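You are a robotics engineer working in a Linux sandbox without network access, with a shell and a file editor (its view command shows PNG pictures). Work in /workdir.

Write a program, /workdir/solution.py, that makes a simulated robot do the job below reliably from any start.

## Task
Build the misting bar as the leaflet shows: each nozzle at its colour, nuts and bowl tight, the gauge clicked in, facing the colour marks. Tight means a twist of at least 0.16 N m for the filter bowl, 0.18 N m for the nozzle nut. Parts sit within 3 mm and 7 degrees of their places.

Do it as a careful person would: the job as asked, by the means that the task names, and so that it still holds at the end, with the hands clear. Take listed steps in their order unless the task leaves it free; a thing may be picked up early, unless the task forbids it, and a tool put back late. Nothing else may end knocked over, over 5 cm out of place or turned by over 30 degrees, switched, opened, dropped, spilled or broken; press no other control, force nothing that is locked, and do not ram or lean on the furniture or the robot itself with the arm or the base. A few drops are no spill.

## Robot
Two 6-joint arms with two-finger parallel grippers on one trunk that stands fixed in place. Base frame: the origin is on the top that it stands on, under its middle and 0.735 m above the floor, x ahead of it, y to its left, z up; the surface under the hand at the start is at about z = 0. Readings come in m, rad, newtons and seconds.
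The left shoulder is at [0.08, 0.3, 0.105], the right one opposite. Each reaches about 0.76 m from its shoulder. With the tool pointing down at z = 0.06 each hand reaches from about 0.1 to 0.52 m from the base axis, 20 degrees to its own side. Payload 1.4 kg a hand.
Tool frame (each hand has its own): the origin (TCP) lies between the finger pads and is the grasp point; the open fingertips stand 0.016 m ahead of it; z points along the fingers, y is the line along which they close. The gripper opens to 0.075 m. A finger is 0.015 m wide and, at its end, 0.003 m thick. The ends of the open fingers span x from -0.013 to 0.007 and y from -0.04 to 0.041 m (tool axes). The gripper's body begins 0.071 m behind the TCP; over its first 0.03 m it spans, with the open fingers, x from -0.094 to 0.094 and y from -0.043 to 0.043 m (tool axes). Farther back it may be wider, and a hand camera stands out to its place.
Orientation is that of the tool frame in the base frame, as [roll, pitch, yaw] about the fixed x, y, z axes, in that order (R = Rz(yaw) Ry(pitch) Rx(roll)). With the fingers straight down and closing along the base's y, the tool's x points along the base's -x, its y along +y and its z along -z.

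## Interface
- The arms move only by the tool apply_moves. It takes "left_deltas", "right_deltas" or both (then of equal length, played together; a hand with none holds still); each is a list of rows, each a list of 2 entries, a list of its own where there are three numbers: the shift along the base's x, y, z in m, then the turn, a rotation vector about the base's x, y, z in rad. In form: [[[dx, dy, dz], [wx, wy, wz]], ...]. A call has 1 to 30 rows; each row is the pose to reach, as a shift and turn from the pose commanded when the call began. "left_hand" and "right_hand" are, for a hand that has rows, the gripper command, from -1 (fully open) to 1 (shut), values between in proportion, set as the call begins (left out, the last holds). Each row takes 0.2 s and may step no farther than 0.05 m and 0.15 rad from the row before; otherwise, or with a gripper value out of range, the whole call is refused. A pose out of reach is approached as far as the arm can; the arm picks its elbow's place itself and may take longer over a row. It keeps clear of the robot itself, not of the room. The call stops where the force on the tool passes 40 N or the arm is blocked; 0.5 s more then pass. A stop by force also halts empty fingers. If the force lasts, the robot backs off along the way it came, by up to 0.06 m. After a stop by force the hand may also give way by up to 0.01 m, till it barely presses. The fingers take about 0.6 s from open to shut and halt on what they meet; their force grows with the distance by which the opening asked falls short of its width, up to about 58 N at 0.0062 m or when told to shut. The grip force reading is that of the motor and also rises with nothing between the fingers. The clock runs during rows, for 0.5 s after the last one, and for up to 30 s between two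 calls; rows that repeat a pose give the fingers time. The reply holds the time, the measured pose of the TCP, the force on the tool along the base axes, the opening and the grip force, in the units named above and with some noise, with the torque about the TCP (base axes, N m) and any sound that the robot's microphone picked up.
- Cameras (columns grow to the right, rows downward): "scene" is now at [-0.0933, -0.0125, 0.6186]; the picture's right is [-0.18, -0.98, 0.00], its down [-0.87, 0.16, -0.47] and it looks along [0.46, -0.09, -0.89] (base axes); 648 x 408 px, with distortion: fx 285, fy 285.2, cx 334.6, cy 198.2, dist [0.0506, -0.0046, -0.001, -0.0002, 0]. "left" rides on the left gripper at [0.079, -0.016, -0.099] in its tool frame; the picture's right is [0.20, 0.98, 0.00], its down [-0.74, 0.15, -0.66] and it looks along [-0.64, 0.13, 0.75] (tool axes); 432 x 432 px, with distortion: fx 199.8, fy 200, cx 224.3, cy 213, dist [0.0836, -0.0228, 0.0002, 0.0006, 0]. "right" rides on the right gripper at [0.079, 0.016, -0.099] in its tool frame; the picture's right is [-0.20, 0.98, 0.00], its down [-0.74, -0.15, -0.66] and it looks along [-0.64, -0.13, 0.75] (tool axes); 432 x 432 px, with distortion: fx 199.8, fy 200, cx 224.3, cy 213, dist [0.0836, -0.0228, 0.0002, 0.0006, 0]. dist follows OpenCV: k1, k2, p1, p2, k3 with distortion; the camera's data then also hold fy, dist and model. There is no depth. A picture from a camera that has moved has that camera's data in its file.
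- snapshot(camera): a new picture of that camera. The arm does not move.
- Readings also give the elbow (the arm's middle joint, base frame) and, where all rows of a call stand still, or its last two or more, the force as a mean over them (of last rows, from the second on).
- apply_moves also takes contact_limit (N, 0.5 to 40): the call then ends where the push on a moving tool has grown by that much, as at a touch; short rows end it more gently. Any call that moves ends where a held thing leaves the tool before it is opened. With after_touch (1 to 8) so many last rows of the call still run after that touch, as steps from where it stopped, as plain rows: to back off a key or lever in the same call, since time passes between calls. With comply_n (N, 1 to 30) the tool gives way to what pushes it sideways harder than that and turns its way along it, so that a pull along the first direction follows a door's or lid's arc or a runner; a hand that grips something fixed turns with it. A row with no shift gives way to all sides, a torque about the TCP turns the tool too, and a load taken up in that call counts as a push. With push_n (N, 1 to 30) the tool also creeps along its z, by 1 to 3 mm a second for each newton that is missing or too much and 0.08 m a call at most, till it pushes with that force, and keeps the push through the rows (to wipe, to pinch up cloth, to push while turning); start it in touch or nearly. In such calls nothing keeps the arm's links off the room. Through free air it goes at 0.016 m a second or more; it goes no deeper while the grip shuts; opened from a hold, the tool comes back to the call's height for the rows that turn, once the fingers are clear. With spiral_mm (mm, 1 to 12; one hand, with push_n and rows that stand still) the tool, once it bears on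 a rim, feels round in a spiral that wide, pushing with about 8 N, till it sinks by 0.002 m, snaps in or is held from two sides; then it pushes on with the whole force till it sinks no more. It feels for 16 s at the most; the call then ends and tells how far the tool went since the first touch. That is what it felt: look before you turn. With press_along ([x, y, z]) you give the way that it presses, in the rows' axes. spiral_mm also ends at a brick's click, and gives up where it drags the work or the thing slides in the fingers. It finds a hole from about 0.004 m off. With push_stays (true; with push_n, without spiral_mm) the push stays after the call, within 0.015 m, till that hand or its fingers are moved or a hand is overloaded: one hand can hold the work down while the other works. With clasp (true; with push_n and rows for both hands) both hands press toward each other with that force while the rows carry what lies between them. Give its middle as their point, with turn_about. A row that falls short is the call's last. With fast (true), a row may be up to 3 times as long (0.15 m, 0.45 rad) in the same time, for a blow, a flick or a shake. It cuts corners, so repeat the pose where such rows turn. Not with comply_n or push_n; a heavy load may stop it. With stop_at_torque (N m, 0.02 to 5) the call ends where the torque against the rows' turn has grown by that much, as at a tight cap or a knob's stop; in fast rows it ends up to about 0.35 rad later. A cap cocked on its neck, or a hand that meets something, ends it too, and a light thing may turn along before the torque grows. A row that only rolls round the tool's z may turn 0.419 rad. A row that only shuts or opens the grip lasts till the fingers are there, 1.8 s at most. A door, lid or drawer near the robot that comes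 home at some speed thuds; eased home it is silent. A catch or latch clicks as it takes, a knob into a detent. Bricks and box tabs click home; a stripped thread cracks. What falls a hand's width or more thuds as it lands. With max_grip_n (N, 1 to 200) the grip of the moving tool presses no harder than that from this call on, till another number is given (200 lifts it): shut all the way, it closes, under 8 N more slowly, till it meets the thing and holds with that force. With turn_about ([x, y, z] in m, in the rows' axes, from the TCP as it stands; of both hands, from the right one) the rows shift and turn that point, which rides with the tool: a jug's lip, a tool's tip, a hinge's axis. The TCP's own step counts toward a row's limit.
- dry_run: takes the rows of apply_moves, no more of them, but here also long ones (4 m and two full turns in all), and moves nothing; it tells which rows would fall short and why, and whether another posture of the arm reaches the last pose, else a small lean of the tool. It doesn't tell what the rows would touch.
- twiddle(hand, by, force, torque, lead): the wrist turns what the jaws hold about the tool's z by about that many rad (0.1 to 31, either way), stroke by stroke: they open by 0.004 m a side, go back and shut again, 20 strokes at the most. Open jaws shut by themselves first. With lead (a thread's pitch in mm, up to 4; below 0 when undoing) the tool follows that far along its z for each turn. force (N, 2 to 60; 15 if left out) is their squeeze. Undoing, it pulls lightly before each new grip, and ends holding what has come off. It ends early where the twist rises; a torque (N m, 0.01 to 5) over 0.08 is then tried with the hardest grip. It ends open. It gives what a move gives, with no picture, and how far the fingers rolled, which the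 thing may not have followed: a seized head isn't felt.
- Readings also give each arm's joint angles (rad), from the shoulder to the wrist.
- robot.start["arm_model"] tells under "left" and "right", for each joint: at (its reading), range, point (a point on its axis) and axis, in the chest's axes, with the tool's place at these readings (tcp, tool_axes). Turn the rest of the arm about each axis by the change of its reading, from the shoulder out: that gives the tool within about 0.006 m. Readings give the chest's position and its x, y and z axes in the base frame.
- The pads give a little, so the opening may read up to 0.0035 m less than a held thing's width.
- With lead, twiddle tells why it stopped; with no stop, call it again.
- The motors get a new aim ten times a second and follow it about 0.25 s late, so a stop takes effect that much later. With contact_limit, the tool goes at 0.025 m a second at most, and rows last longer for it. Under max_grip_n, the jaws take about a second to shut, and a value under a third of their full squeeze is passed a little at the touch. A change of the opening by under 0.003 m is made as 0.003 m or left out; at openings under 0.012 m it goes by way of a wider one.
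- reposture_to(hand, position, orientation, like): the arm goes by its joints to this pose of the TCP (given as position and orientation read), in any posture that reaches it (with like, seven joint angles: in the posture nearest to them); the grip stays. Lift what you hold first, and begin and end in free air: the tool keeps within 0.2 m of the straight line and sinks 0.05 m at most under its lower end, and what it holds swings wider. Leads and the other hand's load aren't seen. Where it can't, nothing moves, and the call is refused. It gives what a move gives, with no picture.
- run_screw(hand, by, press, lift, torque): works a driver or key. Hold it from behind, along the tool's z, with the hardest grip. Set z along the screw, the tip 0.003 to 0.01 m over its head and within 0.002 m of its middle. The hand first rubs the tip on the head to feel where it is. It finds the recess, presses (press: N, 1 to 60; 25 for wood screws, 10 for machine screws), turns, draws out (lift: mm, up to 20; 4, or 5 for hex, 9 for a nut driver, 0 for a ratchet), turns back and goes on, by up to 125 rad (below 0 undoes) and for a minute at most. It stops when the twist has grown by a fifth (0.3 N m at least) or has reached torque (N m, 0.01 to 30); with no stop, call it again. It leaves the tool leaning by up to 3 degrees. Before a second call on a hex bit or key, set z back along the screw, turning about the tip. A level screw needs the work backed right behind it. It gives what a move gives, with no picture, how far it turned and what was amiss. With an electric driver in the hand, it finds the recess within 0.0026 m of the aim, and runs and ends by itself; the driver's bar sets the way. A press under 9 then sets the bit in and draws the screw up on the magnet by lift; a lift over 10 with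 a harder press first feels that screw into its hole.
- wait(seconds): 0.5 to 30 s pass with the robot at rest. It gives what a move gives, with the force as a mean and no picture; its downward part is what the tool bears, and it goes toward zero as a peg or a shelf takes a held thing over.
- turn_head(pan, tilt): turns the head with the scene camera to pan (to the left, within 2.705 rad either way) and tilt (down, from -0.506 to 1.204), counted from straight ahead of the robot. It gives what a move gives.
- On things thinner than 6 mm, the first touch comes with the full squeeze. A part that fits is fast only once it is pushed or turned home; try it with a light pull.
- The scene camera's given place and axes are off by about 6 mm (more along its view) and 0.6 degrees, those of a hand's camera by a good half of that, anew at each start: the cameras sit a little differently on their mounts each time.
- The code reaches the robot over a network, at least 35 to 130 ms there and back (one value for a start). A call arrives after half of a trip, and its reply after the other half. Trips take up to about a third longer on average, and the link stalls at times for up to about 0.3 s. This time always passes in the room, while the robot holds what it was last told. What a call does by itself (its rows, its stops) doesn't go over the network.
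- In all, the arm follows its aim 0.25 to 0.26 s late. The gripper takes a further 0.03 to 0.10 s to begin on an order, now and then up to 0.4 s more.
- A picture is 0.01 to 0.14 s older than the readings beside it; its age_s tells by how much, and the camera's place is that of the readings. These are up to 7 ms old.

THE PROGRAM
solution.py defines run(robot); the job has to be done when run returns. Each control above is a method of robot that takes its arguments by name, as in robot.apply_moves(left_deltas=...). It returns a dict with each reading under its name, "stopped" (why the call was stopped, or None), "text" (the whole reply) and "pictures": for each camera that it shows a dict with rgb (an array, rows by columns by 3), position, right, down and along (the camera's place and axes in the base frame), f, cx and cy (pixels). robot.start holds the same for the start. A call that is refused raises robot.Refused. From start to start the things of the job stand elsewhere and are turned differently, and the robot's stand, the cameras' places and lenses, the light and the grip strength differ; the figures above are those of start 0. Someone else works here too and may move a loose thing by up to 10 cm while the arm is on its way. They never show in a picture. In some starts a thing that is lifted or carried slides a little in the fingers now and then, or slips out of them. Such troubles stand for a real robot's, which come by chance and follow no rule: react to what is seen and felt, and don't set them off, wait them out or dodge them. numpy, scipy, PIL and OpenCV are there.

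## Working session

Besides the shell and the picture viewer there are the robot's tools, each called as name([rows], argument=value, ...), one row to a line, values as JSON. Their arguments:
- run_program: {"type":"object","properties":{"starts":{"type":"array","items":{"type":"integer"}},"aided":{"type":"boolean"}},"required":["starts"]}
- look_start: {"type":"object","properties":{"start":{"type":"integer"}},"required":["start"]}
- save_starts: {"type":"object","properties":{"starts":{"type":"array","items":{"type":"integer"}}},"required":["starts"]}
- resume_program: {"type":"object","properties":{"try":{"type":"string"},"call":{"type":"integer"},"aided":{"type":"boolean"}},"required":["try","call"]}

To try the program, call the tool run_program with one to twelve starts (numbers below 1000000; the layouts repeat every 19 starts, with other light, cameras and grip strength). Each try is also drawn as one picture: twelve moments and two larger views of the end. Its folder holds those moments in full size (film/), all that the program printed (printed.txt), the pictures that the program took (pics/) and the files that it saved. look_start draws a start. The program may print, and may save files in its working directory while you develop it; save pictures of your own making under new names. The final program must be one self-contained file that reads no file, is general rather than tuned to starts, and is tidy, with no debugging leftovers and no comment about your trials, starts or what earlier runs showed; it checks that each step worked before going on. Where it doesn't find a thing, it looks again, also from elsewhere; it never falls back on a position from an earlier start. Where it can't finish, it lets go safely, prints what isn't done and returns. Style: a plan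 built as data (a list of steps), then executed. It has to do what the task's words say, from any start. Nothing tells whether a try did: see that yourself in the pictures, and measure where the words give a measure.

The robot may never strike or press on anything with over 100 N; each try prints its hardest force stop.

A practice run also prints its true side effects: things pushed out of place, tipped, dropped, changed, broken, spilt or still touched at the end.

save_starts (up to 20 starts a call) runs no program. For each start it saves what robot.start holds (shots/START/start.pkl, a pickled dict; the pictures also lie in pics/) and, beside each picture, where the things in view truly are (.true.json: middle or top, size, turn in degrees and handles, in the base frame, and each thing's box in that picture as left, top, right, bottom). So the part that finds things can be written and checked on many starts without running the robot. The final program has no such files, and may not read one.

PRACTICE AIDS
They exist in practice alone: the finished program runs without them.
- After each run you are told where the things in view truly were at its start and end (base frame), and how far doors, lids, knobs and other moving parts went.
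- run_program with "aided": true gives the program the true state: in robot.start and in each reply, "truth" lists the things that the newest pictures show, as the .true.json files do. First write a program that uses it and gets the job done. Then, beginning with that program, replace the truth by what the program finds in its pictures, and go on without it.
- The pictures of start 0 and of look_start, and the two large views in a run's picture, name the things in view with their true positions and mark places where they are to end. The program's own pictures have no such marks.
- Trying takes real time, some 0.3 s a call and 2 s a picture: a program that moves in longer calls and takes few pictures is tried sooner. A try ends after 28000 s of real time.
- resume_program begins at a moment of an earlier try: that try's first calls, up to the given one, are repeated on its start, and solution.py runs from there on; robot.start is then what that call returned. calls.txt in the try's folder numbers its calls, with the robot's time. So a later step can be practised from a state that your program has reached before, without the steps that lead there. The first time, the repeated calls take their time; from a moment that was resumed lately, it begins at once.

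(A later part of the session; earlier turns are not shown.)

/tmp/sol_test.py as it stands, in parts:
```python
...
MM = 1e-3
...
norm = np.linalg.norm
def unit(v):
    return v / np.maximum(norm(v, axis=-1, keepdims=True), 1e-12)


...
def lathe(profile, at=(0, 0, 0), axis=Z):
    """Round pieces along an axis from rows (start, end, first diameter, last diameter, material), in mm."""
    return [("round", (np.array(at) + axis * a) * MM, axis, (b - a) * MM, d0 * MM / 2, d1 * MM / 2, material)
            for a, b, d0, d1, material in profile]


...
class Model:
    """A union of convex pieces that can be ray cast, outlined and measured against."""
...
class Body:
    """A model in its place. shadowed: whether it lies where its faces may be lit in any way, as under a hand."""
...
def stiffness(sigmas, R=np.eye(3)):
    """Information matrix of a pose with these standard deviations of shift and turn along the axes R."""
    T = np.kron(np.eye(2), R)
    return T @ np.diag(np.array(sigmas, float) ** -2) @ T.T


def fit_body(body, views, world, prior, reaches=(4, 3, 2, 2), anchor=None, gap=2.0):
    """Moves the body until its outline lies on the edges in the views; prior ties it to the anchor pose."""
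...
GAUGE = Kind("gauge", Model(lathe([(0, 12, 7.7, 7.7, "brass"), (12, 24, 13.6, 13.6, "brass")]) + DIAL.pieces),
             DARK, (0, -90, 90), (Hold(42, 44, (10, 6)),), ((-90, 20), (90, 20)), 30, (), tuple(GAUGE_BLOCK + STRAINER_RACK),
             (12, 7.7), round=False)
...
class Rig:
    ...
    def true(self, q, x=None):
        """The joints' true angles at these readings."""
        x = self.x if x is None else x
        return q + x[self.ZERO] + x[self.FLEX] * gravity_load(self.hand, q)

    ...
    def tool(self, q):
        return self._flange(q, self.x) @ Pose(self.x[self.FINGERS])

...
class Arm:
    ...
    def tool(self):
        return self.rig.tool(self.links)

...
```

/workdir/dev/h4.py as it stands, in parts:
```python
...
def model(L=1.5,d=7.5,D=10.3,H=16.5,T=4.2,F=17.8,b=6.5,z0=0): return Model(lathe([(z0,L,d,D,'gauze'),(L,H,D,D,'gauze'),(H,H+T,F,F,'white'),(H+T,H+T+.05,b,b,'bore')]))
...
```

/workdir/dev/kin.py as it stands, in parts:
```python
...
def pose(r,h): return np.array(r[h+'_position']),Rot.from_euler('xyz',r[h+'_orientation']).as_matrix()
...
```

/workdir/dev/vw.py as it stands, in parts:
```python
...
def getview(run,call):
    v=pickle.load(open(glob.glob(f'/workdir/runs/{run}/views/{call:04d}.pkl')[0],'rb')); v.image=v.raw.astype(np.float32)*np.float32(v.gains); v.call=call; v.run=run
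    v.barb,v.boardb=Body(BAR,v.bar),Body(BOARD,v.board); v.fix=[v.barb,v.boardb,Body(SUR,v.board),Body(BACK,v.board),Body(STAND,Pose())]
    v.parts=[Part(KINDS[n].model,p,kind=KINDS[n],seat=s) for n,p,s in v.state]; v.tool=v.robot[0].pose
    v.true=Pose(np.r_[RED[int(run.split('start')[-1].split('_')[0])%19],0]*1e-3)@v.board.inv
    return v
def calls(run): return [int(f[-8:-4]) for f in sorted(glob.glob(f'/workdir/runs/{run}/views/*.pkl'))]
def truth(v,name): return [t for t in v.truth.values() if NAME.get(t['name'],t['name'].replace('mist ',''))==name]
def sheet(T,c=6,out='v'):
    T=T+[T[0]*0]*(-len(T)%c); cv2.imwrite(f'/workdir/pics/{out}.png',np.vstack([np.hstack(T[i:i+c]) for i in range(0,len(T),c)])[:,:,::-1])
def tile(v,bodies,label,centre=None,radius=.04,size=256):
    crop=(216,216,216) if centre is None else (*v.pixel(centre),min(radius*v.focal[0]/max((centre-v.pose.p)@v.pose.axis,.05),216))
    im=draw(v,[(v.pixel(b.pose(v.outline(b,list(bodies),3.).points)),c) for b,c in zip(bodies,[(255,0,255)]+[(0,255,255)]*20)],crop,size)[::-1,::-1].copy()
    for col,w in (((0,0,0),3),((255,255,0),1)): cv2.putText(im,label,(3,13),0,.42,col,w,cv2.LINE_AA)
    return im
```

```bash
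cd /workdir; cat src/m2_vision*
```

```text
from m1_geometry import *  # dev

# ---------------------------------------------------------------- solid models

PALETTE = {
    "wood": (170, 141, 104), "table": (125, 146, 135), "rack": (140, 110, 80), "hole": (42, 31, 21),
    "plate": (112, 112, 112), "pipe": (175, 175, 177), "bore": (63, 63, 63), "black": (48, 48, 49),
    "pit": (16, 16, 16), "red": (175, 62, 58), "yellow": (195, 162, 44), "green": (62, 135, 76),
    "blue": (60, 102, 178), "orange": (210, 118, 58), "seal": (135, 60, 48), "white": (222, 222, 215),
    "gauze": (92, 88, 82), "mesh": (175, 175, 178), "band": (215, 210, 197), "glass": (142, 152, 156),
    "brass": (125, 85, 20), "finger": (62, 62, 60), "unknown": (128, 128, 128), "case": (48, 48, 49),
    "dial": (195, 192, 182),
}
MATERIAL = {name: i for i, name in enumerate(PALETTE)}
COLOURS = np.array(list(PALETTE.values()), float)


def lathe(profile, at=(0, 0, 0), axis=Z):
    """Round pieces along an axis from rows (start, end, first diameter, last diameter, material), in mm."""
    return [("round", (np.array(at) + axis * a) * MM, axis, (b - a) * MM, d0 * MM / 2, d1 * MM / 2, material)
            for a, b, d0, d1, material in profile]


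def hull(points, material):
    return [("hull", np.array(points) * MM, material)]


def box(x, y, z, material):
    return hull(list(itertools.product(x, y, z)), material)


class Model:
    """A union of convex pieces that can be ray cast, outlined and measured against."""

    def __init__(self, pieces):
        self.pieces = pieces
        self.rounds = [p[1:6] for p in pieces if p[0] == "round"]
        hulls = [p for p in pieces if p[0] == "hull"]
        self.material = np.array([MATERIAL[p[-1]] for p in pieces if p[0] == "round"]
                                 + [MATERIAL[p[-1]] for p in hulls])
        self.frames = [frame_on(r[1]) for r in self.rounds]
        ring = about(Z, np.arange(16) * np.pi / 8)[:, :, 0]
        self.corners = [np.r_[c + r0 * ring @ F.T, c + a * h + r1 * ring @ F.T]
                        for (c, a, h, r0, r1), F in zip(self.rounds, self.frames)]
        self.planes, self.lines = [], []
        for _, points, _ in hulls:
            shape = ConvexHull(points)
            for i, neighbours in enumerate(shape.neighbors):
                for j in neighbours[neighbours > i]:
                    if shape.equations[i, :3] @ shape.equations[j, :3] < 0.999:
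                        a, b = np.intersect1d(shape.simplices[i], shape.simplices[j])
                        self.lines.append((len(self.corners), points[a], points[b]))
            self.planes.append(np.unique(shape.equations.round(9), axis=0))
            self.corners.append(points)
        self.mid = np.array([(P.min(0) + P.max(0)) / 2 for P in self.corners])
        self.span = 1.03 * np.array([norm(P - m, axis=1).max() for P, m in zip(self.corners, self.mid)])
        self.points = np.concatenate(self.corners)
        self.radius = norm(self.points, axis=1).max()
        self.centre = (self.points.min(0) + self.points.max(0)) / 2
        self.girth = norm(self.points - self.centre, axis=1).max()

    def pieces_at(self, pose):
        return [("round", pose(p[1]), pose.R @ p[2], *p[3:]) if p[0] == "round" else ("hull", pose(p[1]), p[2])
                for p in self.pieces]

    def _hit_round(self, k, origin, rays):
        c, a, h, r0, r1 = self.rounds[k]
        w, slope = origin - c, (r1 - r0) / h
        wz, dz = w @ a, rays @ a
        r = r0 + slope * wz
        A, B = 1 - dz * dz * (1 + slope * slope), rays @ w - wz * dz - r * slope * dz
        t = (-B - np.sqrt(B * B - A * (w @ w - wz * wz - r * r))) / A
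        z = wz + t * dz
        t[~((z >= 0) & (z <= h))] = np.inf
        normal = unit(w + t[:, None] * rays - z[:, None] * a) - slope * a
        if not 0 <= wz <= h:
            z_cap, r_cap, sign = (0, r0, -1) if wz < 0 else (h, r1, 1)
            t_cap = (z_cap - wz) / dz
            on_cap = ((w + t_cap[:, None] * rays - z_cap * a) ** 2).sum(1) < r_cap**2
            t[on_cap], normal[on_cap] = t_cap[on_cap], sign * a
        return t, normal

    def _hit_hull(self, k, origin, rays):
        planes = self.planes[k - len(self.rounds)]
        facing = rays @ planes[:, :3].T
        T = -(planes[:, :3] @ origin + planes[:, 3]) / facing
        entry = np.where(facing < 0, T, -np.inf)
        t = entry.max(1)
        t[t > np.where(facing > 0, T, np.inf).min(1)] = np.inf
        return t, planes[entry.argmax(1), :3]

    def cast(self, origin, rays):
        """Distance, piece and normal of what each ray meets first."""
        depth, piece, normal = np.full(len(rays), np.inf), np.full(len(rays), -1), np.zeros((len(rays), 3))
        for k, (v, span) in enumerate(zip(self.mid - origin, self.span)):
            i = np.flatnonzero(rays @ v > np.sqrt(v @ v - span**2)) if v @ v > span**2 else np.arange(len(rays))
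            if len(i):
                with np.errstate(all="ignore"):
                    t, n = (self._hit_round if k < len(self.rounds) else self._hit_hull)(k, origin, rays[i])
                hit = (t > 0) & (t < depth[i])
                depth[i[hit]], piece[i[hit]], normal[i[hit]] = t[hit], k, n[hit]
        return depth, piece, unit(normal)

    def edges(self, origin, gap):
        """Piece, place and tangent of samples on the creases and silhouettes seen from origin."""
        out, lines = [], list(self.lines)
        for k, ((c, a, h, r0, r1), F) in enumerate(zip(self.rounds, self.frames)):
            for z, r in ((0, r0), (h, r1))[int(h < 2e-4):]:
                count = int(2 * np.pi * r / (gap * norm(c - origin))) + 8
                t = np.linspace(0, 2 * np.pi, count, endpoint=False)[:, None]
                out.append((k, c + z * a + r * (np.cos(t) * F[:, 0] + np.sin(t) * F[:, 1]),
                            np.cos(t) * F[:, 1] - np.sin(t) * F[:, 0]))
            w = (origin - c) @ F
            cosine = (r0 + (r1 - r0) / h * w[2]) / max(np.hypot(w[0], w[1]), 1e-9)
            if abs(cosine) < 1 and h > MM:
                for t in np.arctan2(w[1], w[0]) + np.array([-1, 1]) * np.arccos(cosine):
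                    u = np.cos(t) * F[:, 0] + np.sin(t) * F[:, 1]
                    lines.append((k, c + r0 * u, c + h * a + r1 * u))
        for k, a, b in lines:
            length = norm(b - a)
            if length > MM:
                count = min(int(length / (gap * norm((a + b) / 2 - origin)) / (1 + length / 0.15)) + 1, 60)
                t = (np.arange(count)[:, None] + 0.5) / count
                out.append((k, a + t * (b - a), np.tile((b - a) / length, (count, 1))))
        return (np.concatenate([np.full(len(P), k) for k, P, _ in out]),
                np.concatenate([P for _, P, _ in out]), np.concatenate([T for _, _, T in out]))

    def distance(self, points):
        """Signed distance of points from the solid."""
        best = np.full(len(points), 1.0)
        for k, (mid, span) in enumerate(zip(self.mid, self.span)):
            i = np.flatnonzero(((points - mid) ** 2).sum(1) < (span + 0.07) ** 2)
            if k < len(self.rounds):
                c, a, h, r0, r1 = self.rounds[k]
                w = points[i] - c
                z = w @ a
                out = norm(w - z[:, None] * a, axis=1) - (r0 + (r1 - r0) * np.clip(z / h, 0, 1))
                over = abs(z - h / 2) - h / 2
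                d = np.hypot(np.maximum(out, 0), np.maximum(over, 0)) + np.minimum(np.maximum(out, over), 0)
            else:
                planes = self.planes[k - len(self.rounds)]
                d = (points[i] @ planes[:, :3].T + planes[:, 3]).max(1)
            best[i] = np.minimum(best[i], d)
        return best


@dataclass(eq=False)
class Body:
    """A model in its place. shadowed: whether it lies where its faces may be lit in any way, as under a hand."""
    model: Model
    pose: Pose
    footprint: tuple = None
    shadowed: bool = False


# ---------------------------------------------------------------- pictures

def shaded(material, normal):
    return COLOURS[material] * (0.72 + 0.28 * normal[..., 2:])


def muted(colour):
    """Colour with its brightness played down, since shade changes that most."""
    return colour - 0.55 * colour.mean(-1, keepdims=True)


def edge_match(low, high, want_low, want_high):
    """Step from low to high along the expected step, and how much it resembles that step (0 to 0.8)."""
    light = np.clip((low + high).sum(-1, keepdims=True) / (want_low + want_high).sum(-1, keepdims=True), 0.55, 1.15)
    step, want = muted(high - low), light * muted(want_high - want_low)
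    grey = want.mean(-1, keepdims=True)
    leeway = 0.6 * norm(want - grey, axis=-1, keepdims=True)
    want = want + np.clip(step.mean(-1, keepdims=True) - grey, -leeway, leeway)
    size = norm(want, axis=-1)
    rise = (step * want).sum(-1) / size
    off = muted(high + low - light * (want_low + want_high)) / 2
    alike = np.exp(-(off**2).sum(-1) / (2 * (18 + 0.3 * size) ** 2))
    return rise, np.clip(rise / size, 0, 0.8) * np.clip(rise / (norm(step, axis=-1) + 3), 0, 1) ** 2 * alike


def tint(colour):
    grey = colour.mean(-1, keepdims=True)
    return (colour - grey) / (grey + 15)


def tint_match(low, high, want_low, want_high):
    """Like edge_match, but a step also counts where just its tints are as expected, whichever side is the brighter."""
    step, want = high - low, tint(want_high) - tint(want_low)
    rise = norm(muted(step), axis=-1)
    agree = (((tint(high) - tint(low)) * want).sum(-1) + 0.004) / (0.3 * (want**2).sum(-1) + 0.004)
    score = 0.8 * rise / (rise + 25) * np.clip(agree, 0, 1) * (np.minimum(want_low.mean(-1), want_high.mean(-1)) > 50)
    return rise, np.maximum(score, edge_match(low, high, want_low, want_high)[1])


@dataclass
class Outline:
    """Visible edge samples of a body: its own coordinates, picture normals and the colours on both sides."""
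    points: np.ndarray
    normals: np.ndarray
    low: np.ndarray
    high: np.ndarray
    piece: np.ndarray


class View:
    """One picture, white balanced, with its camera's pose and the robot's parts that show in it."""

    def __init__(self, picture, gains=1.0):
        self.image = picture["rgb"].astype(np.float32) * np.float32(gains)
        self.focal = np.array([picture["f"], picture.get("fy", picture["f"])])
        self.centre = np.array([picture["cx"], picture["cy"]])
        self.distortion = np.array(picture.get("dist", np.zeros(5)), float)
        axes = np.array([picture["right"], picture["down"], picture["along"]]).T
        self.pose = Pose(picture["position"], Rotation.from_matrix(axes).as_matrix())
        self.robot = []
        self.arm = self.links = self.number = None

    def carry(self, pose):
        """Moves the camera, and the hand that it rides on."""
        self.robot[0].pose = pose @ self.pose.inv @ self.robot[0].pose
        self.pose = pose

    def _bend(self, n):
        k1, k2, p1, p2 = self.distortion[:4]
        x, y = n[..., 0], n[..., 1]
        r = np.minimum(x * x + y * y, 3.0)
        g = 1 + k1 * r + k2 * r * r
        return np.stack([x * g + 2 * p1 * x * y + p2 * (r + 2 * x * x),
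                         y * g + p1 * (r + 2 * y * y) + 2 * p2 * x * y], -1)

    def pixel(self, points):
        local = (points - self.pose.p) @ self.pose.R
        return self._bend(local[..., :2] / np.maximum(local[..., 2:], 1e-4)) * self.focal + self.centre

    def ray(self, uv):
        seen = (np.asarray(uv, float) - self.centre) / self.focal
        n = seen.copy()
        for _ in range(4):
            n += seen - self._bend(n)
        return unit(np.concatenate([n, np.ones_like(n[..., :1])], -1) @ self.pose.R.T)

    def at_height(self, uv, z):
        ray = self.ray(uv)
        return self.pose.p + ray * ((z - self.pose.p[2]) / np.minimum(ray[..., 2:], -1e-3))

    def inside(self, uv, margin):
        return (uv > margin).all(-1) & (uv < np.array(self.image.shape[1::-1]) - 1 - margin).all(-1)

    def sample(self, uv):
        uv = uv.astype(np.float32)
        return cv2.remap(self.image, uv[..., 0], uv[..., 1], cv2.INTER_LINEAR, borderMode=cv2.BORDER_REPLICATE)

    def cast(self, bodies, rays):
        """Distance, body, piece, material and normal of what each ray meets; the table lies under all."""
        depth = np.where(rays[:, 2] < -0.05, self.pose.p[2] / np.maximum(-rays[:, 2], 0.05), 9.0)
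        material = np.where(depth < 1.2, MATERIAL["table"], MATERIAL["unknown"])
        who, piece, normal = np.full(len(rays), -1), np.full(len(rays), -1), np.tile(Z, (len(rays), 1))
        for j, body in enumerate(bodies):
            v, R = body.pose.p - self.pose.p, body.pose.R
            if v @ v > body.model.radius**2 and not (rays @ v > np.sqrt(v @ v - body.model.radius**2)).any():
                continue
            t, k, n = body.model.cast(-v @ R, rays @ R)
            hit = t < depth
            depth[hit], who[hit], piece[hit], normal[hit] = t[hit], j, k[hit], n[hit] @ R.T
            material[hit] = body.model.material[k[hit]]
        return depth, who, piece, material, normal

    def outline(self, body, world, gap=3.0):
        piece, points, tangents = body.model.edges(body.pose.inv(self.pose.p), gap / self.focal[0])
        keep = self.inside(self.pixel(body.pose(points)), 5)
        piece, points, tangents = piece[keep], points[keep], tangents[keep]
        place = body.pose(points)
        uv = self.pixel(place)
        normals = unit(self.pixel(place + 1e-4 * tangents @ body.pose.R.T) - uv) @ [[0, 1], [-1, 0]]
        bodies = [body] + [b for b in world + self.robot if b is not body]
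        rays = self.ray(np.concatenate([uv + e * normals for e in (-0.15, 0.15, -1.2, 1.2)]))
        depth, who, hit, material, N = (x.reshape(4, len(uv), *x.shape[1:]) for x in self.cast(bodies, rays))
        far = norm(place - self.pose.p, axis=1)
        slack = 0.004 + 0.01 * far
        own = ((who[:2] == 0) & (hit[:2] == piece) & (abs(depth[:2] - far) < slack)).any(0)
        sharp = (material[0] != material[1]) | ((N[0] * N[1]).sum(1) < 0.5)
        low, high = shaded(material[2], N[2]), shaded(material[3], N[3])
        foreign = ((material == MATERIAL["unknown"]) | (material == MATERIAL["finger"]) & (who != 0)).any(0)
        telling = (norm(low - high, axis=1) > 22) & ~foreign & (material[:2] == material[2:]).all(0)
        if body.shadowed:
            telling |= (who[0] != who[1]) & (who[:2] == who[2:]).all(0) & (np.maximum(low.mean(1), high.mean(1)) > 70)
        keep = own & sharp & telling & (depth[:2].min(0) > far - slack)
        return Outline(points[keep], normals[keep], low[keep], high[keep], piece[keep])

    def seek(self, body, outline, reach):
        """Where the picture shows each edge sample within reach pixels, and how surely."""
        if not len(outline.points):
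            return np.zeros((0, 2)), np.zeros(0)
        uv, n = self.pixel(body.pose(outline.points)), outline.normals
        steps = np.arange(-reach - 2, reach + 2.01, 0.5)
        line, across = uv[:, None] + steps[:, None] * n[:, None], n[:, None] @ [[0, 1], [-1, 0]]
        profile = (self.sample(line) + self.sample(line + across) + self.sample(line - across)) / 3
        match = tint_match if body.shadowed else edge_match
        rise, score = match(profile[:, :-4], profile[:, 4:], outline.low[:, None], outline.high[:, None])
        steps = steps[2:-2]
        peak = np.zeros(rise.shape, bool)
        peak[:, 2:-2] = (rise[:, 2:-2] >= rise[:, 1:-3]) & (rise[:, 2:-2] >= rise[:, 3:-1])
        score = score * peak * np.exp(-0.7 * (steps / reach) ** 2)
        row, i = np.arange(len(uv)), np.clip(score.argmax(1), 2, len(steps) - 3)
        before, top, after = rise[row, i - 2], rise[row, i], rise[row, i + 2]
        at = steps[i] + np.clip(0.5 * (after - before) / np.maximum(2 * top - before - after, 1e-3), -0.5, 0.5)
        return uv + at[:, None] * n, np.clip(score[row, i] / 0.3, 0, 1) * np.clip(top / 15, 0, 1)

    def best_shift(self, body, world, reach):
        """The shift in pixels that lays the body's outline best on the picture, and the outline's middle."""
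        o = self.outline(body, world)
        if len(o.points) < 10:
            return np.zeros(2), self.centre
        contrast = norm(muted(o.high - o.low), axis=1) * (0.3 + 0.7 * (np.arange(len(o.points)) * 0.618 % 1))
        i = np.argsort(-contrast)[:300]
        uv, n = self.pixel(body.pose(o.points[i])), o.normals[i]
        steps = np.arange(-reach, reach + 1, 2)
        shifts = np.stack(np.meshgrid(steps, steps), -1).reshape(-1, 1, 2)
        score = edge_match(self.sample(shifts + uv - 2 * n), self.sample(shifts + uv + 2 * n), o.low[i], o.high[i])[1]
        score = score.mean(1) * np.exp(-0.1 * (shifts[:, 0] ** 2).sum(1) / reach**2)
        return shifts[score.argmax(), 0], uv.mean(0)


# ---------------------------------------------------------------- fitting models to pictures

@dataclass
class Fit:
    """Share of the outline that the pictures bear out, its sample count and the pose's information matrix."""
    quality: float
    count: int
    information: np.ndarray


def stiffness(sigmas, R=np.eye(3)):
    """Information matrix of a pose with these standard deviations of shift and turn along the axes R."""
    T = np.kron(np.eye(2), R)
    return T @ np.diag(np.array(sigmas, float) ** -2) @ T.T


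def fit_body(body, views, world, prior, reaches=(4, 3, 2, 2), anchor=None, gap=2.0):
    """Moves the body until its outline lies on the edges in the views; prior ties it to the anchor pose."""
    anchor = anchor or body.pose
    for reach in reaches:
        outlines = [view.outline(body, world, gap) for view in views]
        found = [view.seek(body, o, reach) for view, o in zip(views, outlines)]
        sure = np.concatenate([w for _, w in found])
        for step in range(4):
            miss, J = [], []
            for view, o, (seen, _) in zip(views, outlines, found):
                place = body.pose(o.points)
                uv = view.pixel(place)
                slope = np.stack([((view.pixel(place + 1e-5 * e) - uv) * o.normals).sum(1) for e in (X, Y, Z)], 1)
                miss.append(((seen - uv) * o.normals).sum(1))
                J.append(np.c_[slope, np.cross(place - body.pose.p, slope)] / 1e-5)
            miss, J = np.concatenate(miss), np.concatenate(J)
            scale = max(reach / (3 + step), 0.5)
            weight = sure / (1 + (miss / scale) ** 2) ** 2 / (2 * scale) ** 2
            information = J.T @ (J * weight[:, None])
            pull = J.T @ (weight * miss) + prior @ anchor.minus(body.pose)
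            body.pose = body.pose.nudged(np.linalg.solve(information + prior, pull))
    return Fit((sure * (abs(miss) < 1)).sum() / max(len(miss), 1), len(miss), information)


def fit_camera(view, body, world, search=0, sigmas=(0.008,) * 3 + (0.05,) * 3):
    """Moves the view's camera until the body's outline lies on the picture."""
    if search:
        shift, middle = view.best_shift(body, world, search)
        view.carry(view.pose.turned(turn_onto(view.ray(middle + shift), view.ray(middle)), view.pose.p))
    lever = np.eye(6)
    lever[:3, 3:] = np.cross(np.eye(3), view.pose.p - body.pose.p).T
    copy = Body(body.model, body.pose)
    fit = fit_body(copy, [view], [b for b in world if b is not body], lever.T @ stiffness(sigmas) @ lever,
                   (12, 8, 6, 4, 3, 2) if search else (4, 3, 2), gap=3.0)
    view.carry(body.pose @ copy.pose.inv @ view.pose)
    back = np.linalg.inv(lever)
    return Fit(fit.quality, fit.count, back.T @ fit.information @ back)
```

View /workdir/pics/v.png

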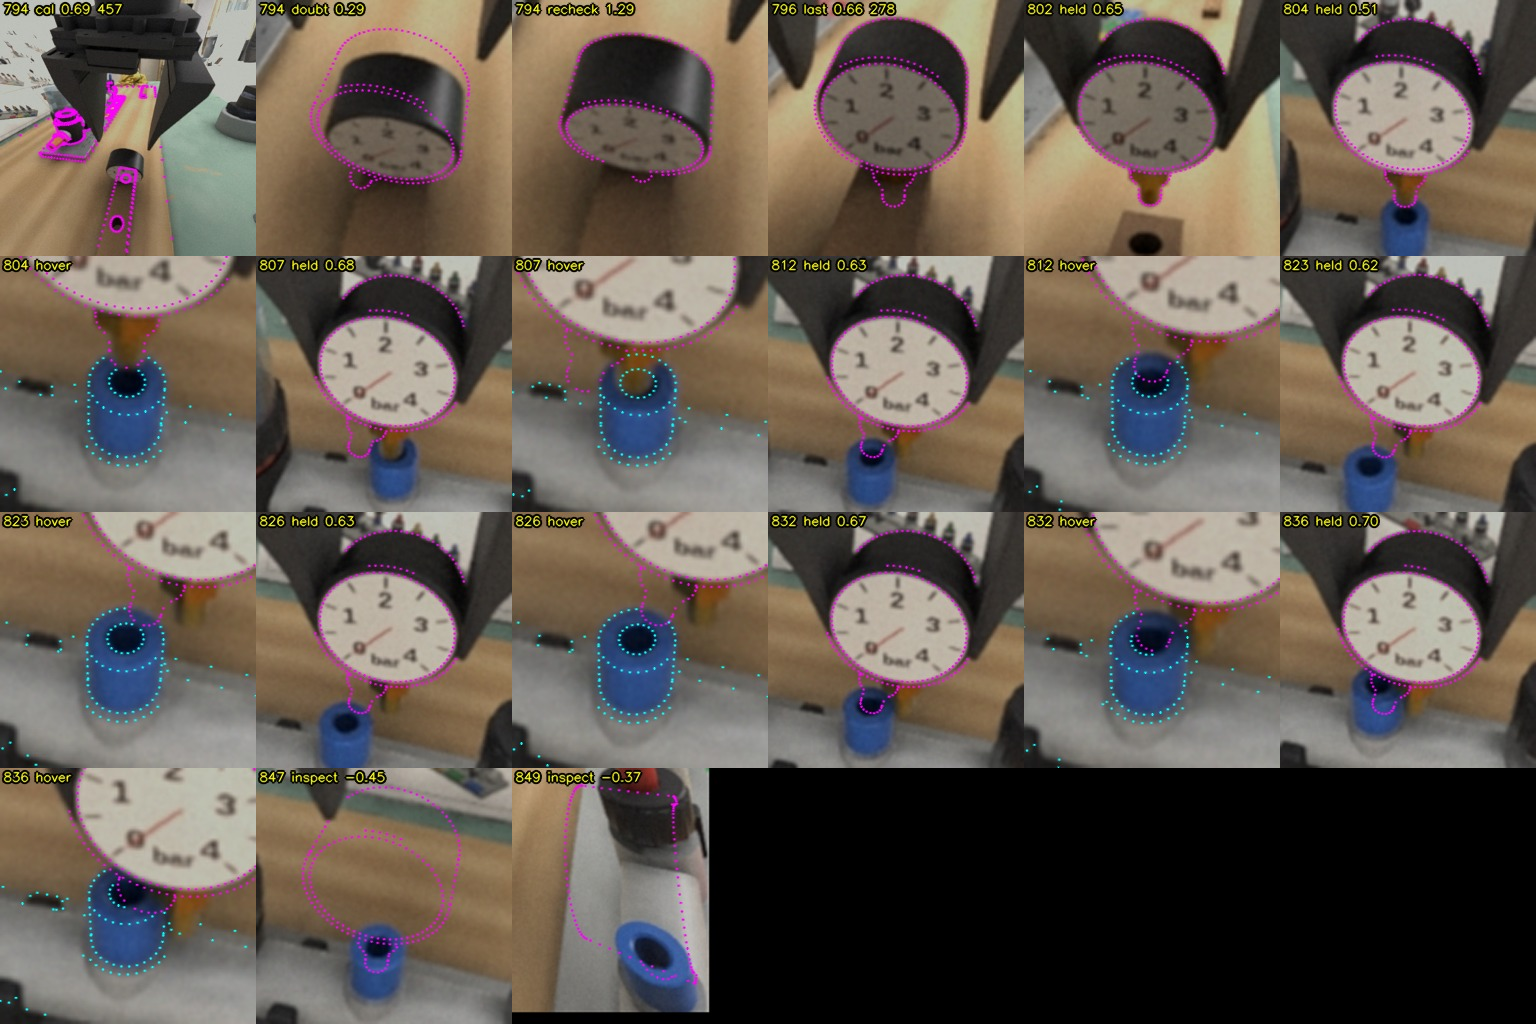

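```bash
cd /workdir; cat dev/mh.py; cat dev/vw.py; cat src/devtrace.py; ls runs/021_start88/views | tail -3
```

```text
# replay measure_hold over the carries of runs: mh.py OUT RUNGLOB
import sys; sys.path.insert(0,'/workdir/dev')
from vw import *
from multiprocessing import Pool
def carries(run):
    out,cur=[],[]
    for c in calls(run):
        v=getview(run,c)
        if v.held and (not cur or (cur[0].held[0]==v.held[0] and cur[0].hand==v.hand)): cur.append(v)
        else:
            if cur: yield cur
            cur=[v] if v.held else []
    if cur: yield cur
def one(run):
    R=[]
    for vs in carries(run):
        k=KINDS[vs[0].held[0]]
        if len(sys.argv)>3 and sys.argv[3] not in k.name: continue
        pass; part=Part(k.model,Pose(),kind=k); arm=types.SimpleNamespace(part=part,in_hand=vs[0].held[1],as_gripped=vs[0].held[1],clearest=.85)
        for i,v in enumerate(vs[:7]):
            arm.tool=v.tool; me=types.SimpleNamespace(bench=types.SimpleNamespace(world=lambda:v.fix+v.parts)); t0=time.process_time()
            Handler.measure_hold(me,arm,v,i==0); P=v.true@part.pose; m=P(k.model.centre)
            T=truth(v,k.name)
            if not T: continue
            t=min(T,key=lambda t:norm(m-t['centre'])); e=m-t['centre']
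            if norm(e)>.025: continue
            tip=part.tip/DEG; ray=unit(part.middle-v.pose.p)
            R.append((run,v.call,k.name,i,S.q,norm(e)/MM,e@ray/MM,min(abs(tip-t['tilt']),abs(180-tip-t['tilt'])),time.process_time()-t0))
    return R
if __name__=='__main__':
    runs=[d.split('/')[-1] for g in sys.argv[2].split(',') for d in sorted(glob.glob('/workdir/runs/'+g))]
    with Pool(2) as p: R=sum(p.map(one,runs,1),[])
    pickle.dump(R,open(f'/tmp/mh_{sys.argv[1]}.pkl','wb'))
    for n in ('strainer','nozzle','nut','screen','bowl','gauge'):
        A=np.array([r[4:] for r in R if n in r[2]])
        if len(A): print(n,len(A),'q %.2f'%A[:,0].mean(),'err med %.1f'%np.median(A[:,1]),'>4:',(A[:,1]>4).sum(),'>6:',(A[:,1]>6).sum(),'tilt>7:',(A[:,3]>7).sum(),'>15:',(A[:,3]>15).sum(),'ray %.1f +-%.1f'%(np.median(A[:,2]),A[:,2].std()),'t %.2f'%A[:,4].mean())
    print([(r[0][-2:],r[1],r[2][:3],r[3],round(float(r[4]),2),round(r[5]),round(r[6]),round(r[7])) for r in R if r[5]>6 or r[7]>15][:30])
# saved views of a run
import os; os.environ['OMP_NUM_THREADS']='1'
import sys,glob,time,types; sys.path.insert(0,'/workdir/src')
from mb_job import *
KINDS={k.name:k for k in KIT}; BAR,BOARD,SUR,BACK,STAND=bar_model(),board_model(),surroundings_model(),backdrop_model(),stand_model()
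def getview(run,call):
    v=pickle.load(open(glob.glob(f'/workdir/runs/{run}/views/{call:04d}.pkl')[0],'rb')); v.image=v.raw.astype(np.float32)*np.float32(v.gains); v.call=call; v.run=run
    v.barb,v.boardb=Body(BAR,v.bar),Body(BOARD,v.board); v.fix=[v.barb,v.boardb,Body(SUR,v.board),Body(BACK,v.board),Body(STAND,Pose())]
    v.parts=[Part(KINDS[n].model,p,kind=KINDS[n],seat=s) for n,p,s in v.state]; v.tool=v.robot[0].pose
    v.true=Pose(np.r_[RED[int(run.split('start')[-1].split('_')[0])%19],0]*1e-3)@v.board.inv
    return v
def calls(run): return [int(f[-8:-4]) for f in sorted(glob.glob(f'/workdir/runs/{run}/views/*.pkl'))]
def truth(v,name): return [t for t in v.truth.values() if NAME.get(t['name'],t['name'].replace('mist ',''))==name]
def sheet(T,c=6,out='v'):
    T=T+[T[0]*0]*(-len(T)%c); cv2.imwrite(f'/workdir/pics/{out}.png',np.vstack([np.hstack(T[i:i+c]) for i in range(0,len(T),c)])[:,:,::-1])
def tile(v,bodies,label,centre=None,radius=.04,size=256):
    crop=(216,216,216) if centre is None else (*v.pixel(centre),min(radius*v.focal[0]/max((centre-v.pose.p)@v.pose.axis,.05),216))
    im=draw(v,[(v.pixel(b.pose(v.outline(b,list(bodies),3.).points)),c) for b,c in zip(bodies,[(255,0,255)]+[(0,255,255)]*20)],crop,size)[::-1,::-1].copy()
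    for col,w in (((0,0,0),3),((255,255,0),1)): cv2.putText(im,label,(3,13),0,.42,col,w,cv2.LINE_AA)
    return im
# development only: logging, overlays, truth comparison
import pickle,time,os,sys,copy
from m2_vision import *
np.set_printoptions(precision=3,suppress=True,linewidth=220)
class S: tiles=[]; views=[]; truth={}; clock=0; f=None; t0=time.time(); page=0; offset=np.zeros(3); calls=0; on=False; verbose=False; fine=True
def log(*a):
    if not S.on: return
    if S.f is None: S.f=open('log.txt','w')
    print(f'[{S.calls} {S.clock:.0f}s c{time.process_time():.0f}]',*a,file=S.f,flush=True)
def mm(x): return (np.asarray(x)*1e3).round(1)
def draw(v,items,crop,size):
    im=np.clip(v.image,0,255).astype(np.uint8); x,y,r=[int(round(a)) for a in crop]; x=min(max(x,0),im.shape[1]-1); y=min(max(y,0),im.shape[0]-1)
    im=cv2.copyMakeBorder(im,r,r,r,r,0)[y:y+2*r,x:x+2*r]; o=np.array([x-r,y-r]); scale=size/(2*r); im=cv2.resize(im,(size,size),interpolation=cv2.INTER_CUBIC)
    for uv,c in items:
        for u in uv: cv2.circle(im,tuple(int(x) for x in np.round(np.clip(((u-o+.5)*scale-.5),-9e3,9e3)*8)),5,c,-1,cv2.LINE_AA,3)
    return im
def shot(v,bodies,label,centre=None,radius=.04,size=256):
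    if not S.on: return
    crop=(216,216,216) if centre is None else (*v.pixel(centre),min(radius*v.focal[0]/max((centre-v.pose.p)@v.pose.axis,.05),216))
    im=draw(v,[(v.pixel(b.pose(v.outline(b,list(bodies),3.).points)),c) for b,c in zip(bodies,[(255,0,255)]+[(0,255,255)]*20)],crop,size)[::-1,::-1].copy()
    for col,w in (((0,0,0),3),((255,255,0),1)): cv2.putText(im,f'{S.calls} {label}',(3,13),0,.42,col,w,cv2.LINE_AA)
    os.makedirs('tiles',exist_ok=True); cv2.imwrite(f'tiles/{S.page:04d}_{S.calls:04d}_{label.split()[0]}.jpg',im[:,:,::-1],[1,92]); S.page+=1
def keep(v):
    if not S.on: return
    os.makedirs('views',exist_ok=True); w=copy.copy(v); w.arm=None; w.hand=v.arm.hand; w.width=v.arm.width; w.image=None; w.raw=S.raw; w.gains=(v.image.sum((0,1))/S.raw.sum((0,1),dtype=np.float64)); w.truth=dict(S.seen); w.x=v.arm.rig.x.copy(); w.mount=v.arm.rig.mount
    w.state=[(p.kind.name,p.pose,p.seat) for p in S.bench.parts]; w.bar=S.bench.bar.pose; w.board=S.bench.board.pose; w.held=(v.arm.part.kind.name,v.arm.in_hand) if v.arm.part else None; w.offset=S.offset
    pickle.dump(w,open(f'views/{S.calls:04d}.pkl','wb'))
NAME={'thimble strainer':'strainer','nozzle nut':'nut','filter screen':'screen','filter bowl':'bowl','pressure gauge':'gauge'}
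RED=[(376,-8),(376,-58),(326,-58),(326,42),(376,42),(376,-58),(326,242),(376,-108),(376,-8),(376,-108),(376,-108),(376,-108),(376,-8),(376,192),(376,-8),(376,42),(376,-58),(376,-108),(376,-108)]
def to_true(): return Pose(np.r_[RED[int(os.getcwd().split('start')[-1].split('_')[0])%19],0]*1e-3)@S.bench.board.pose.inv
def compare(tag,part,pose=None):
    if not S.on: return
    pose=to_true()@(pose or part.pose); m=pose(part.model.centre); T=[t for t in list(S.seen.values())+list(S.truth.values()) if NAME.get(t['name'],t['name'].replace('mist ',''))==part.kind.name]
    t=min(T,key=lambda t:norm(np.array(t['centre'])-m)+(0 if t in S.seen.values() else .03)) if T else None
    log(tag,part.kind.name,mm(m),'tip %.0f'%(angle_between(pose.axis,Z)/DEG),*(('| err',mm(m-t['centre']),'tilt',t['tilt'],'yaw',t['yaw'],'true',mm(t['centre'])) if t else ()))
class Spy:
    def __init__(s,robot):
        S.robot=s; s.robot=robot; s.start=robot.start; s.Refused=robot.Refused; S.on=True; S.seen={}; s.take(robot.start)
    def take(s,r):
        S.clock=r.get('clock',S.clock)
        if r.get('pictures'):
            S.raw=list(r['pictures'].values())[0]['rgb']; T=r.get('truth') or []
            S.seen={i:t for i,t in enumerate(T)}
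            for t in T: S.truth[t['name'],round(t['centre'][0],2),round(t['centre'][1],2)]=t
    def __getattr__(s,n):
        def f(**k):
            r=getattr(s.robot,n)(**k); S.calls+=1; s.take(r); S.last=r
            extra=[l for l in r.get('text','').split('\n') if l and l.split(':')[0] not in s.start and not l.startswith(('left_','right_','stop')) and 'joints allow' not in l]
            if r.get('stopped') or (extra and n!='snapshot'): log('  <'+n+'>',(r.get('stopped') or '').split('; the comm')[0],' / '.join(extra)[:300])
            return r
        return f
S.rec=[]
def record(arm):
    if S.on: S.rec.append((S.calls,arm.hand,arm.aim.copy(),arm.q.copy(),arm.force,arm.moment,arm.width))
def _ids():
    import m8_bench as B
    D={'kind '+k.name:k for k in B.KIT}; D.update({'model '+k.name:k.model for k in B.KIT}); D['robot']=S.robot; return D
def checkpoint(job,name):
    if not S.on: return
    log("=====",name)
    if not job.plan: return
    ids={id(v):k for k,v in _ids().items()}; b=job.bench; keep=b._terrain,b.finder; b._terrain=None,None; b.finder=None
    class P(pickle.Pickler):
        def persistent_id(s,o): return ids.get(id(o))
    os.makedirs('ckpt',exist_ok=True); P(open(f'ckpt/{S.calls:04d}.pkl','wb')).dump((job,S.truth,S.calls)); b._terrain,b.finder=keep
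    pickle.dump(S.rec,open('rec.pkl','wb'))
def restore(path):
    ids=_ids()
    class U(pickle.Unpickler):
        def persistent_load(s,k): return ids[k]
    job,S.truth,S.calls=U(open(path,'rb')).load(); S.bench=job.bench; job.bench.move_bar(job.bench.bar.pose); return job
1253.pkl
1256.pkl
1259.pkl
```

```bash
cd /workdir; cat > /tmp/g1.py <<'E'
import sys; sys.path.insert(0,'/workdir/dev')
from vw import *
T=[]
for run in sorted(glob.glob('runs/021_*')):
    run=run[5:]; n=0
    for c in calls(run)[-30:]:
        v=getview(run,c)
        if v.held and v.held[0]=='gauge':
            P=v.tool@v.held[1]
            if (P.R[:,0]@unit(P(GAUGE.model.centre)-v.pose.p))>0.3:
                n+=1
                if n in (2,): T.append(tile(v,[],f'{run[-2:]} {c}',P(np.array([0,0,.036])),.038,384))
print(len(T)); sheet(T[:12],4)
E
python3 /tmp/g1.py
```

```text
11
```

View /workdir/pics/v.png

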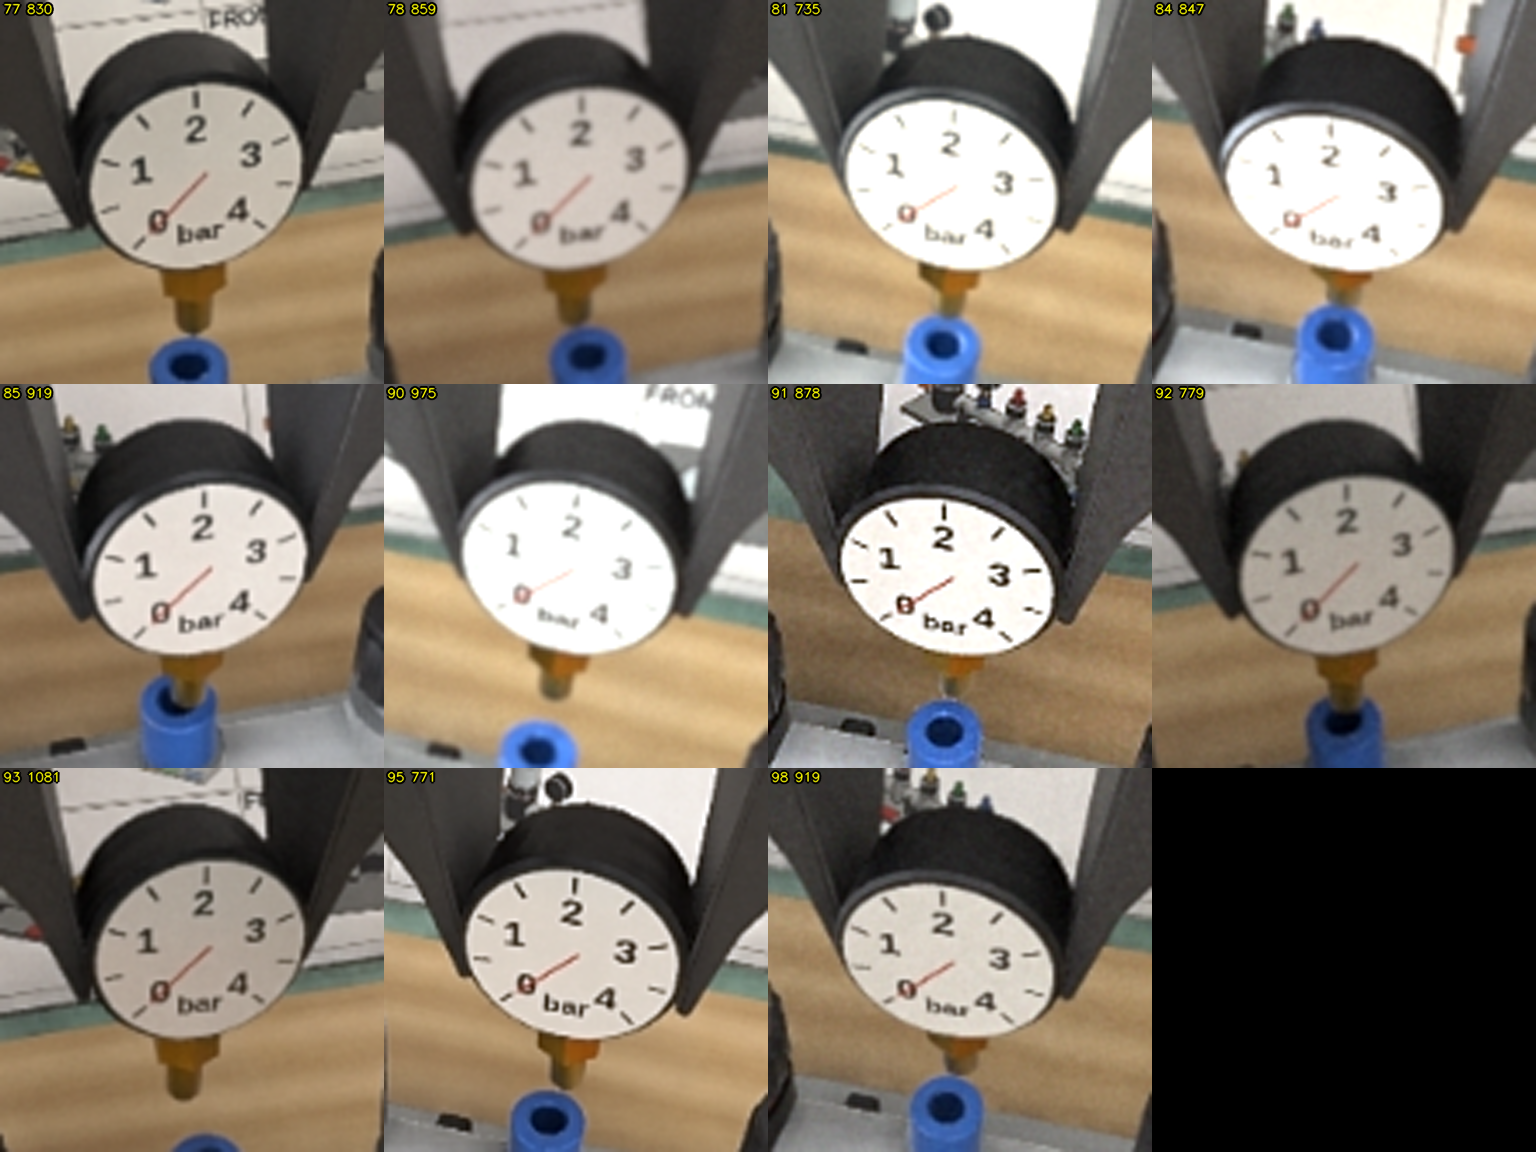

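```bash
cd /workdir; grep -n "DIAL" src/*.py | cut -c1-170; cat > /tmp/g2.py <<'E'
import sys; sys.path.insert(0,'/workdir/dev')
from vw import *
V=[]
for run in sorted(glob.glob('runs/021_*')):
    run=run[5:]; W=[]
    for c in calls(run)[-45:]:
        v=getview(run,c)
        if v.held and v.held[0]=='gauge' and not (run.endswith('88') and c>805):
            W.append(v)
    V+=W[::2]
print(len(V))
def model(d=38,c=0,f=10.3,b=10.3,D=42,e=42,z=44,hx=13.6,h=12,s=7.7):
    rows=[(-f-.05,-f,d,d,'dial')]+([(-f,-f+c,e,D,'case'),(-f+c,b-c,D,D,'case'),(b-c,b,D,e,'case')] if c else [(-f,b,D,D,'case')])
    return Model(lathe([(0,h,s,s,'brass'),(h,24,hx,hx,'brass')])+lathe(rows,(0,0,z),X))
def test(**k):
    m=model(**k); R=[]
    for v in V:
        P=v.tool@v.held[1]; body=Body(m,P,shadowed=True)
        fit=fit_body(body,[v],v.fix+v.parts,stiffness((.003,)*3+(.06,)*3),(4,3,2,2),gap=1.5)
        T=truth(v,'gauge'); ray=unit(P(m.centre)-v.pose.p); e=(v.true@body.pose)(GAUGE.model.centre)-T[0]['centre'] if T else np.zeros(3)
        R.append((fit.quality,fit.count,e@ray/MM,norm(e)/MM,P.R[:,0]@ray>0.3))
    R=np.array(R); F=R[:,4]>0
    print(k,'face q %.3f n %.0f ray %.1f err %.1f | other q %.3f ray %.1f err %.1f'%(R[F,0].mean(),R[F,1].mean(),np.median(R[F,2]),np.median(R[F,3]),R[~F,0].mean(),np.median(R[~F,2]),np.median(R[~F,3])),flush=True)
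for k in eval(sys.argv[1]): test(**k)
E
python3 /tmp/g2.py "[{},dict(c=1.5,e=39),dict(c=2,e=38),dict(c=1,e=40),dict(c=1.5,e=39,d=39),dict(c=1.5,e=40,d=40),dict(c=1.5,e=39,d=37)]"
```

```text
src/m3_models.py:153:DIAL = Model(lathe([(-10.35, -10.3, 38, 38, "dial"), (-10.3, 10.3, 42, 42, "case")], (0, 0, 44), X))
src/m3_models.py:154:GAUGE = Kind("gauge", Model(lathe([(0, 12, 7.7, 7.7, "brass"), (12, 24, 13.6, 13.6, "brass")]) + DIAL.pieces),
src/m5_find.py:258:            turned = pose.turned(about(pose.R[:, 0], angle * DEG), pose(DIAL.centre))
src/m5_find.py:284:        view, model = patch.view, kind.model if kind.round else DIAL
src/m5_find.py:311:            stem, part.pose = self.turn_stem(part.pose, [patch_around(view, others, part.pose(DIAL.centre), 0.052, 30)
84
{} face q 0.640 n 307 ray 1.6 err 2.1 | other q 0.730 ray 1.5 err 2.9
{'c': 1.5, 'e': 39} face q 0.873 n 242 ray 0.7 err 1.9 | other q 0.727 ray 0.0 err 2.3
{'c': 2, 'e': 38} face q 0.872 n 316 ray 0.2 err 1.5 | other q 0.715 ray -0.6 err 2.5
{'c': 1, 'e': 40} face q 0.787 n 268 ray 1.6 err 2.3 | other q 0.741 ray 0.5 err 2.5
{'c': 1.5, 'e': 39, 'd': 39} face q 0.843 n 307 ray 3.1 err 3.4 | other q 0.727 ray 0.0 err 2.3
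{'c': 1.5, 'e': 40, 'd': 40} face q 0.760 n 289 ray 3.1 err 3.3 | other q 0.738 ray 0.0 err 2.3
{'c': 1.5, 'e': 39, 'd': 37} face q 0.700 n 269 ray -0.1 err 1.7 | other q 0.727 ray 0.0 err 2.3
```

```bash
cd /workdir; (python3 /tmp/g2.py "[dict(c=1.5,e=38.5),dict(c=1.5,e=38),dict(c=1.5,e=38.5,d=38.4),dict(c=1.5,e=38.5,b=9.6),dict(c=1.5,e=38.5,b=11),dict(c=1.5,e=38.5,f=9.8),dict(c=1.5,e=38.5,f=10.8)]" > /tmp/o1 & python3 /tmp/g2.py "[dict(c=1.5,e=38.5,z=43.3),dict(c=1.5,e=38.5,z=44.7),dict(c=1.5,e=38.5,hx=14.2),dict(c=1.5,e=38.5,hx=13),dict(c=1.5,e=38.5,h=13),dict(c=1.5,e=38.5,h=11),dict(c=1.5,e=38.5,D=41.5)]" >/tmp/o2; wait); cat /tmp/o1 /tmp/o2
```

```text
84
{'c': 1.5, 'e': 38.5} face q 0.863 n 234 ray 0.6 err 1.8 | other q 0.724 ray -0.0 err 2.3
{'c': 1.5, 'e': 38} face q 0.867 n 325 ray 0.6 err 1.7 | other q 0.716 ray 0.1 err 2.3
{'c': 1.5, 'e': 38.5, 'd': 38.4} face q 0.887 n 314 ray 1.7 err 2.3 | other q 0.723 ray -0.0 err 2.3
{'c': 1.5, 'e': 38.5, 'b': 9.6} face q 0.865 n 233 ray 0.3 err 1.7 | other q 0.697 ray -0.6 err 2.4
{'c': 1.5, 'e': 38.5, 'b': 11} face q 0.839 n 235 ray 1.2 err 2.1 | other q 0.739 ray 0.7 err 2.5
{'c': 1.5, 'e': 38.5, 'f': 9.8} face q 0.846 n 234 ray 0.0 err 1.4 | other q 0.716 ray -0.0 err 2.4
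{'c': 1.5, 'e': 38.5, 'f': 10.8} face q 0.858 n 234 ray 1.4 err 2.3 | other q 0.728 ray 0.1 err 2.4
84
{'c': 1.5, 'e': 38.5, 'z': 43.3} face q 0.871 n 233 ray 0.1 err 2.0 | other q 0.733 ray -0.4 err 2.6
{'c': 1.5, 'e': 38.5, 'z': 44.7} face q 0.836 n 235 ray 1.1 err 1.8 | other q 0.690 ray 0.1 err 2.1
{'c': 1.5, 'e': 38.5, 'hx': 14.2} face q 0.849 n 233 ray 0.6 err 1.9 | other q 0.703 ray 0.1 err 2.3
{'c': 1.5, 'e': 38.5, 'hx': 13} face q 0.866 n 235 ray 0.5 err 1.7 | other q 0.730 ray -0.2 err 2.3
{'c': 1.5, 'e': 38.5, 'h': 13} face q 0.863 n 234 ray 0.5 err 1.7 | other q 0.736 ray -0.3 err 2.2
{'c': 1.5, 'e': 38.5, 'h': 11} face q 0.841 n 234 ray 0.5 err 1.8 | other q 0.682 ray -0.3 err 2.2
{'c': 1.5, 'e': 38.5, 'D': 41.5} face q 0.877 n 236 ray 0.2 err 1.6 | other q 0.717 ray -1.3 err 2.8
```

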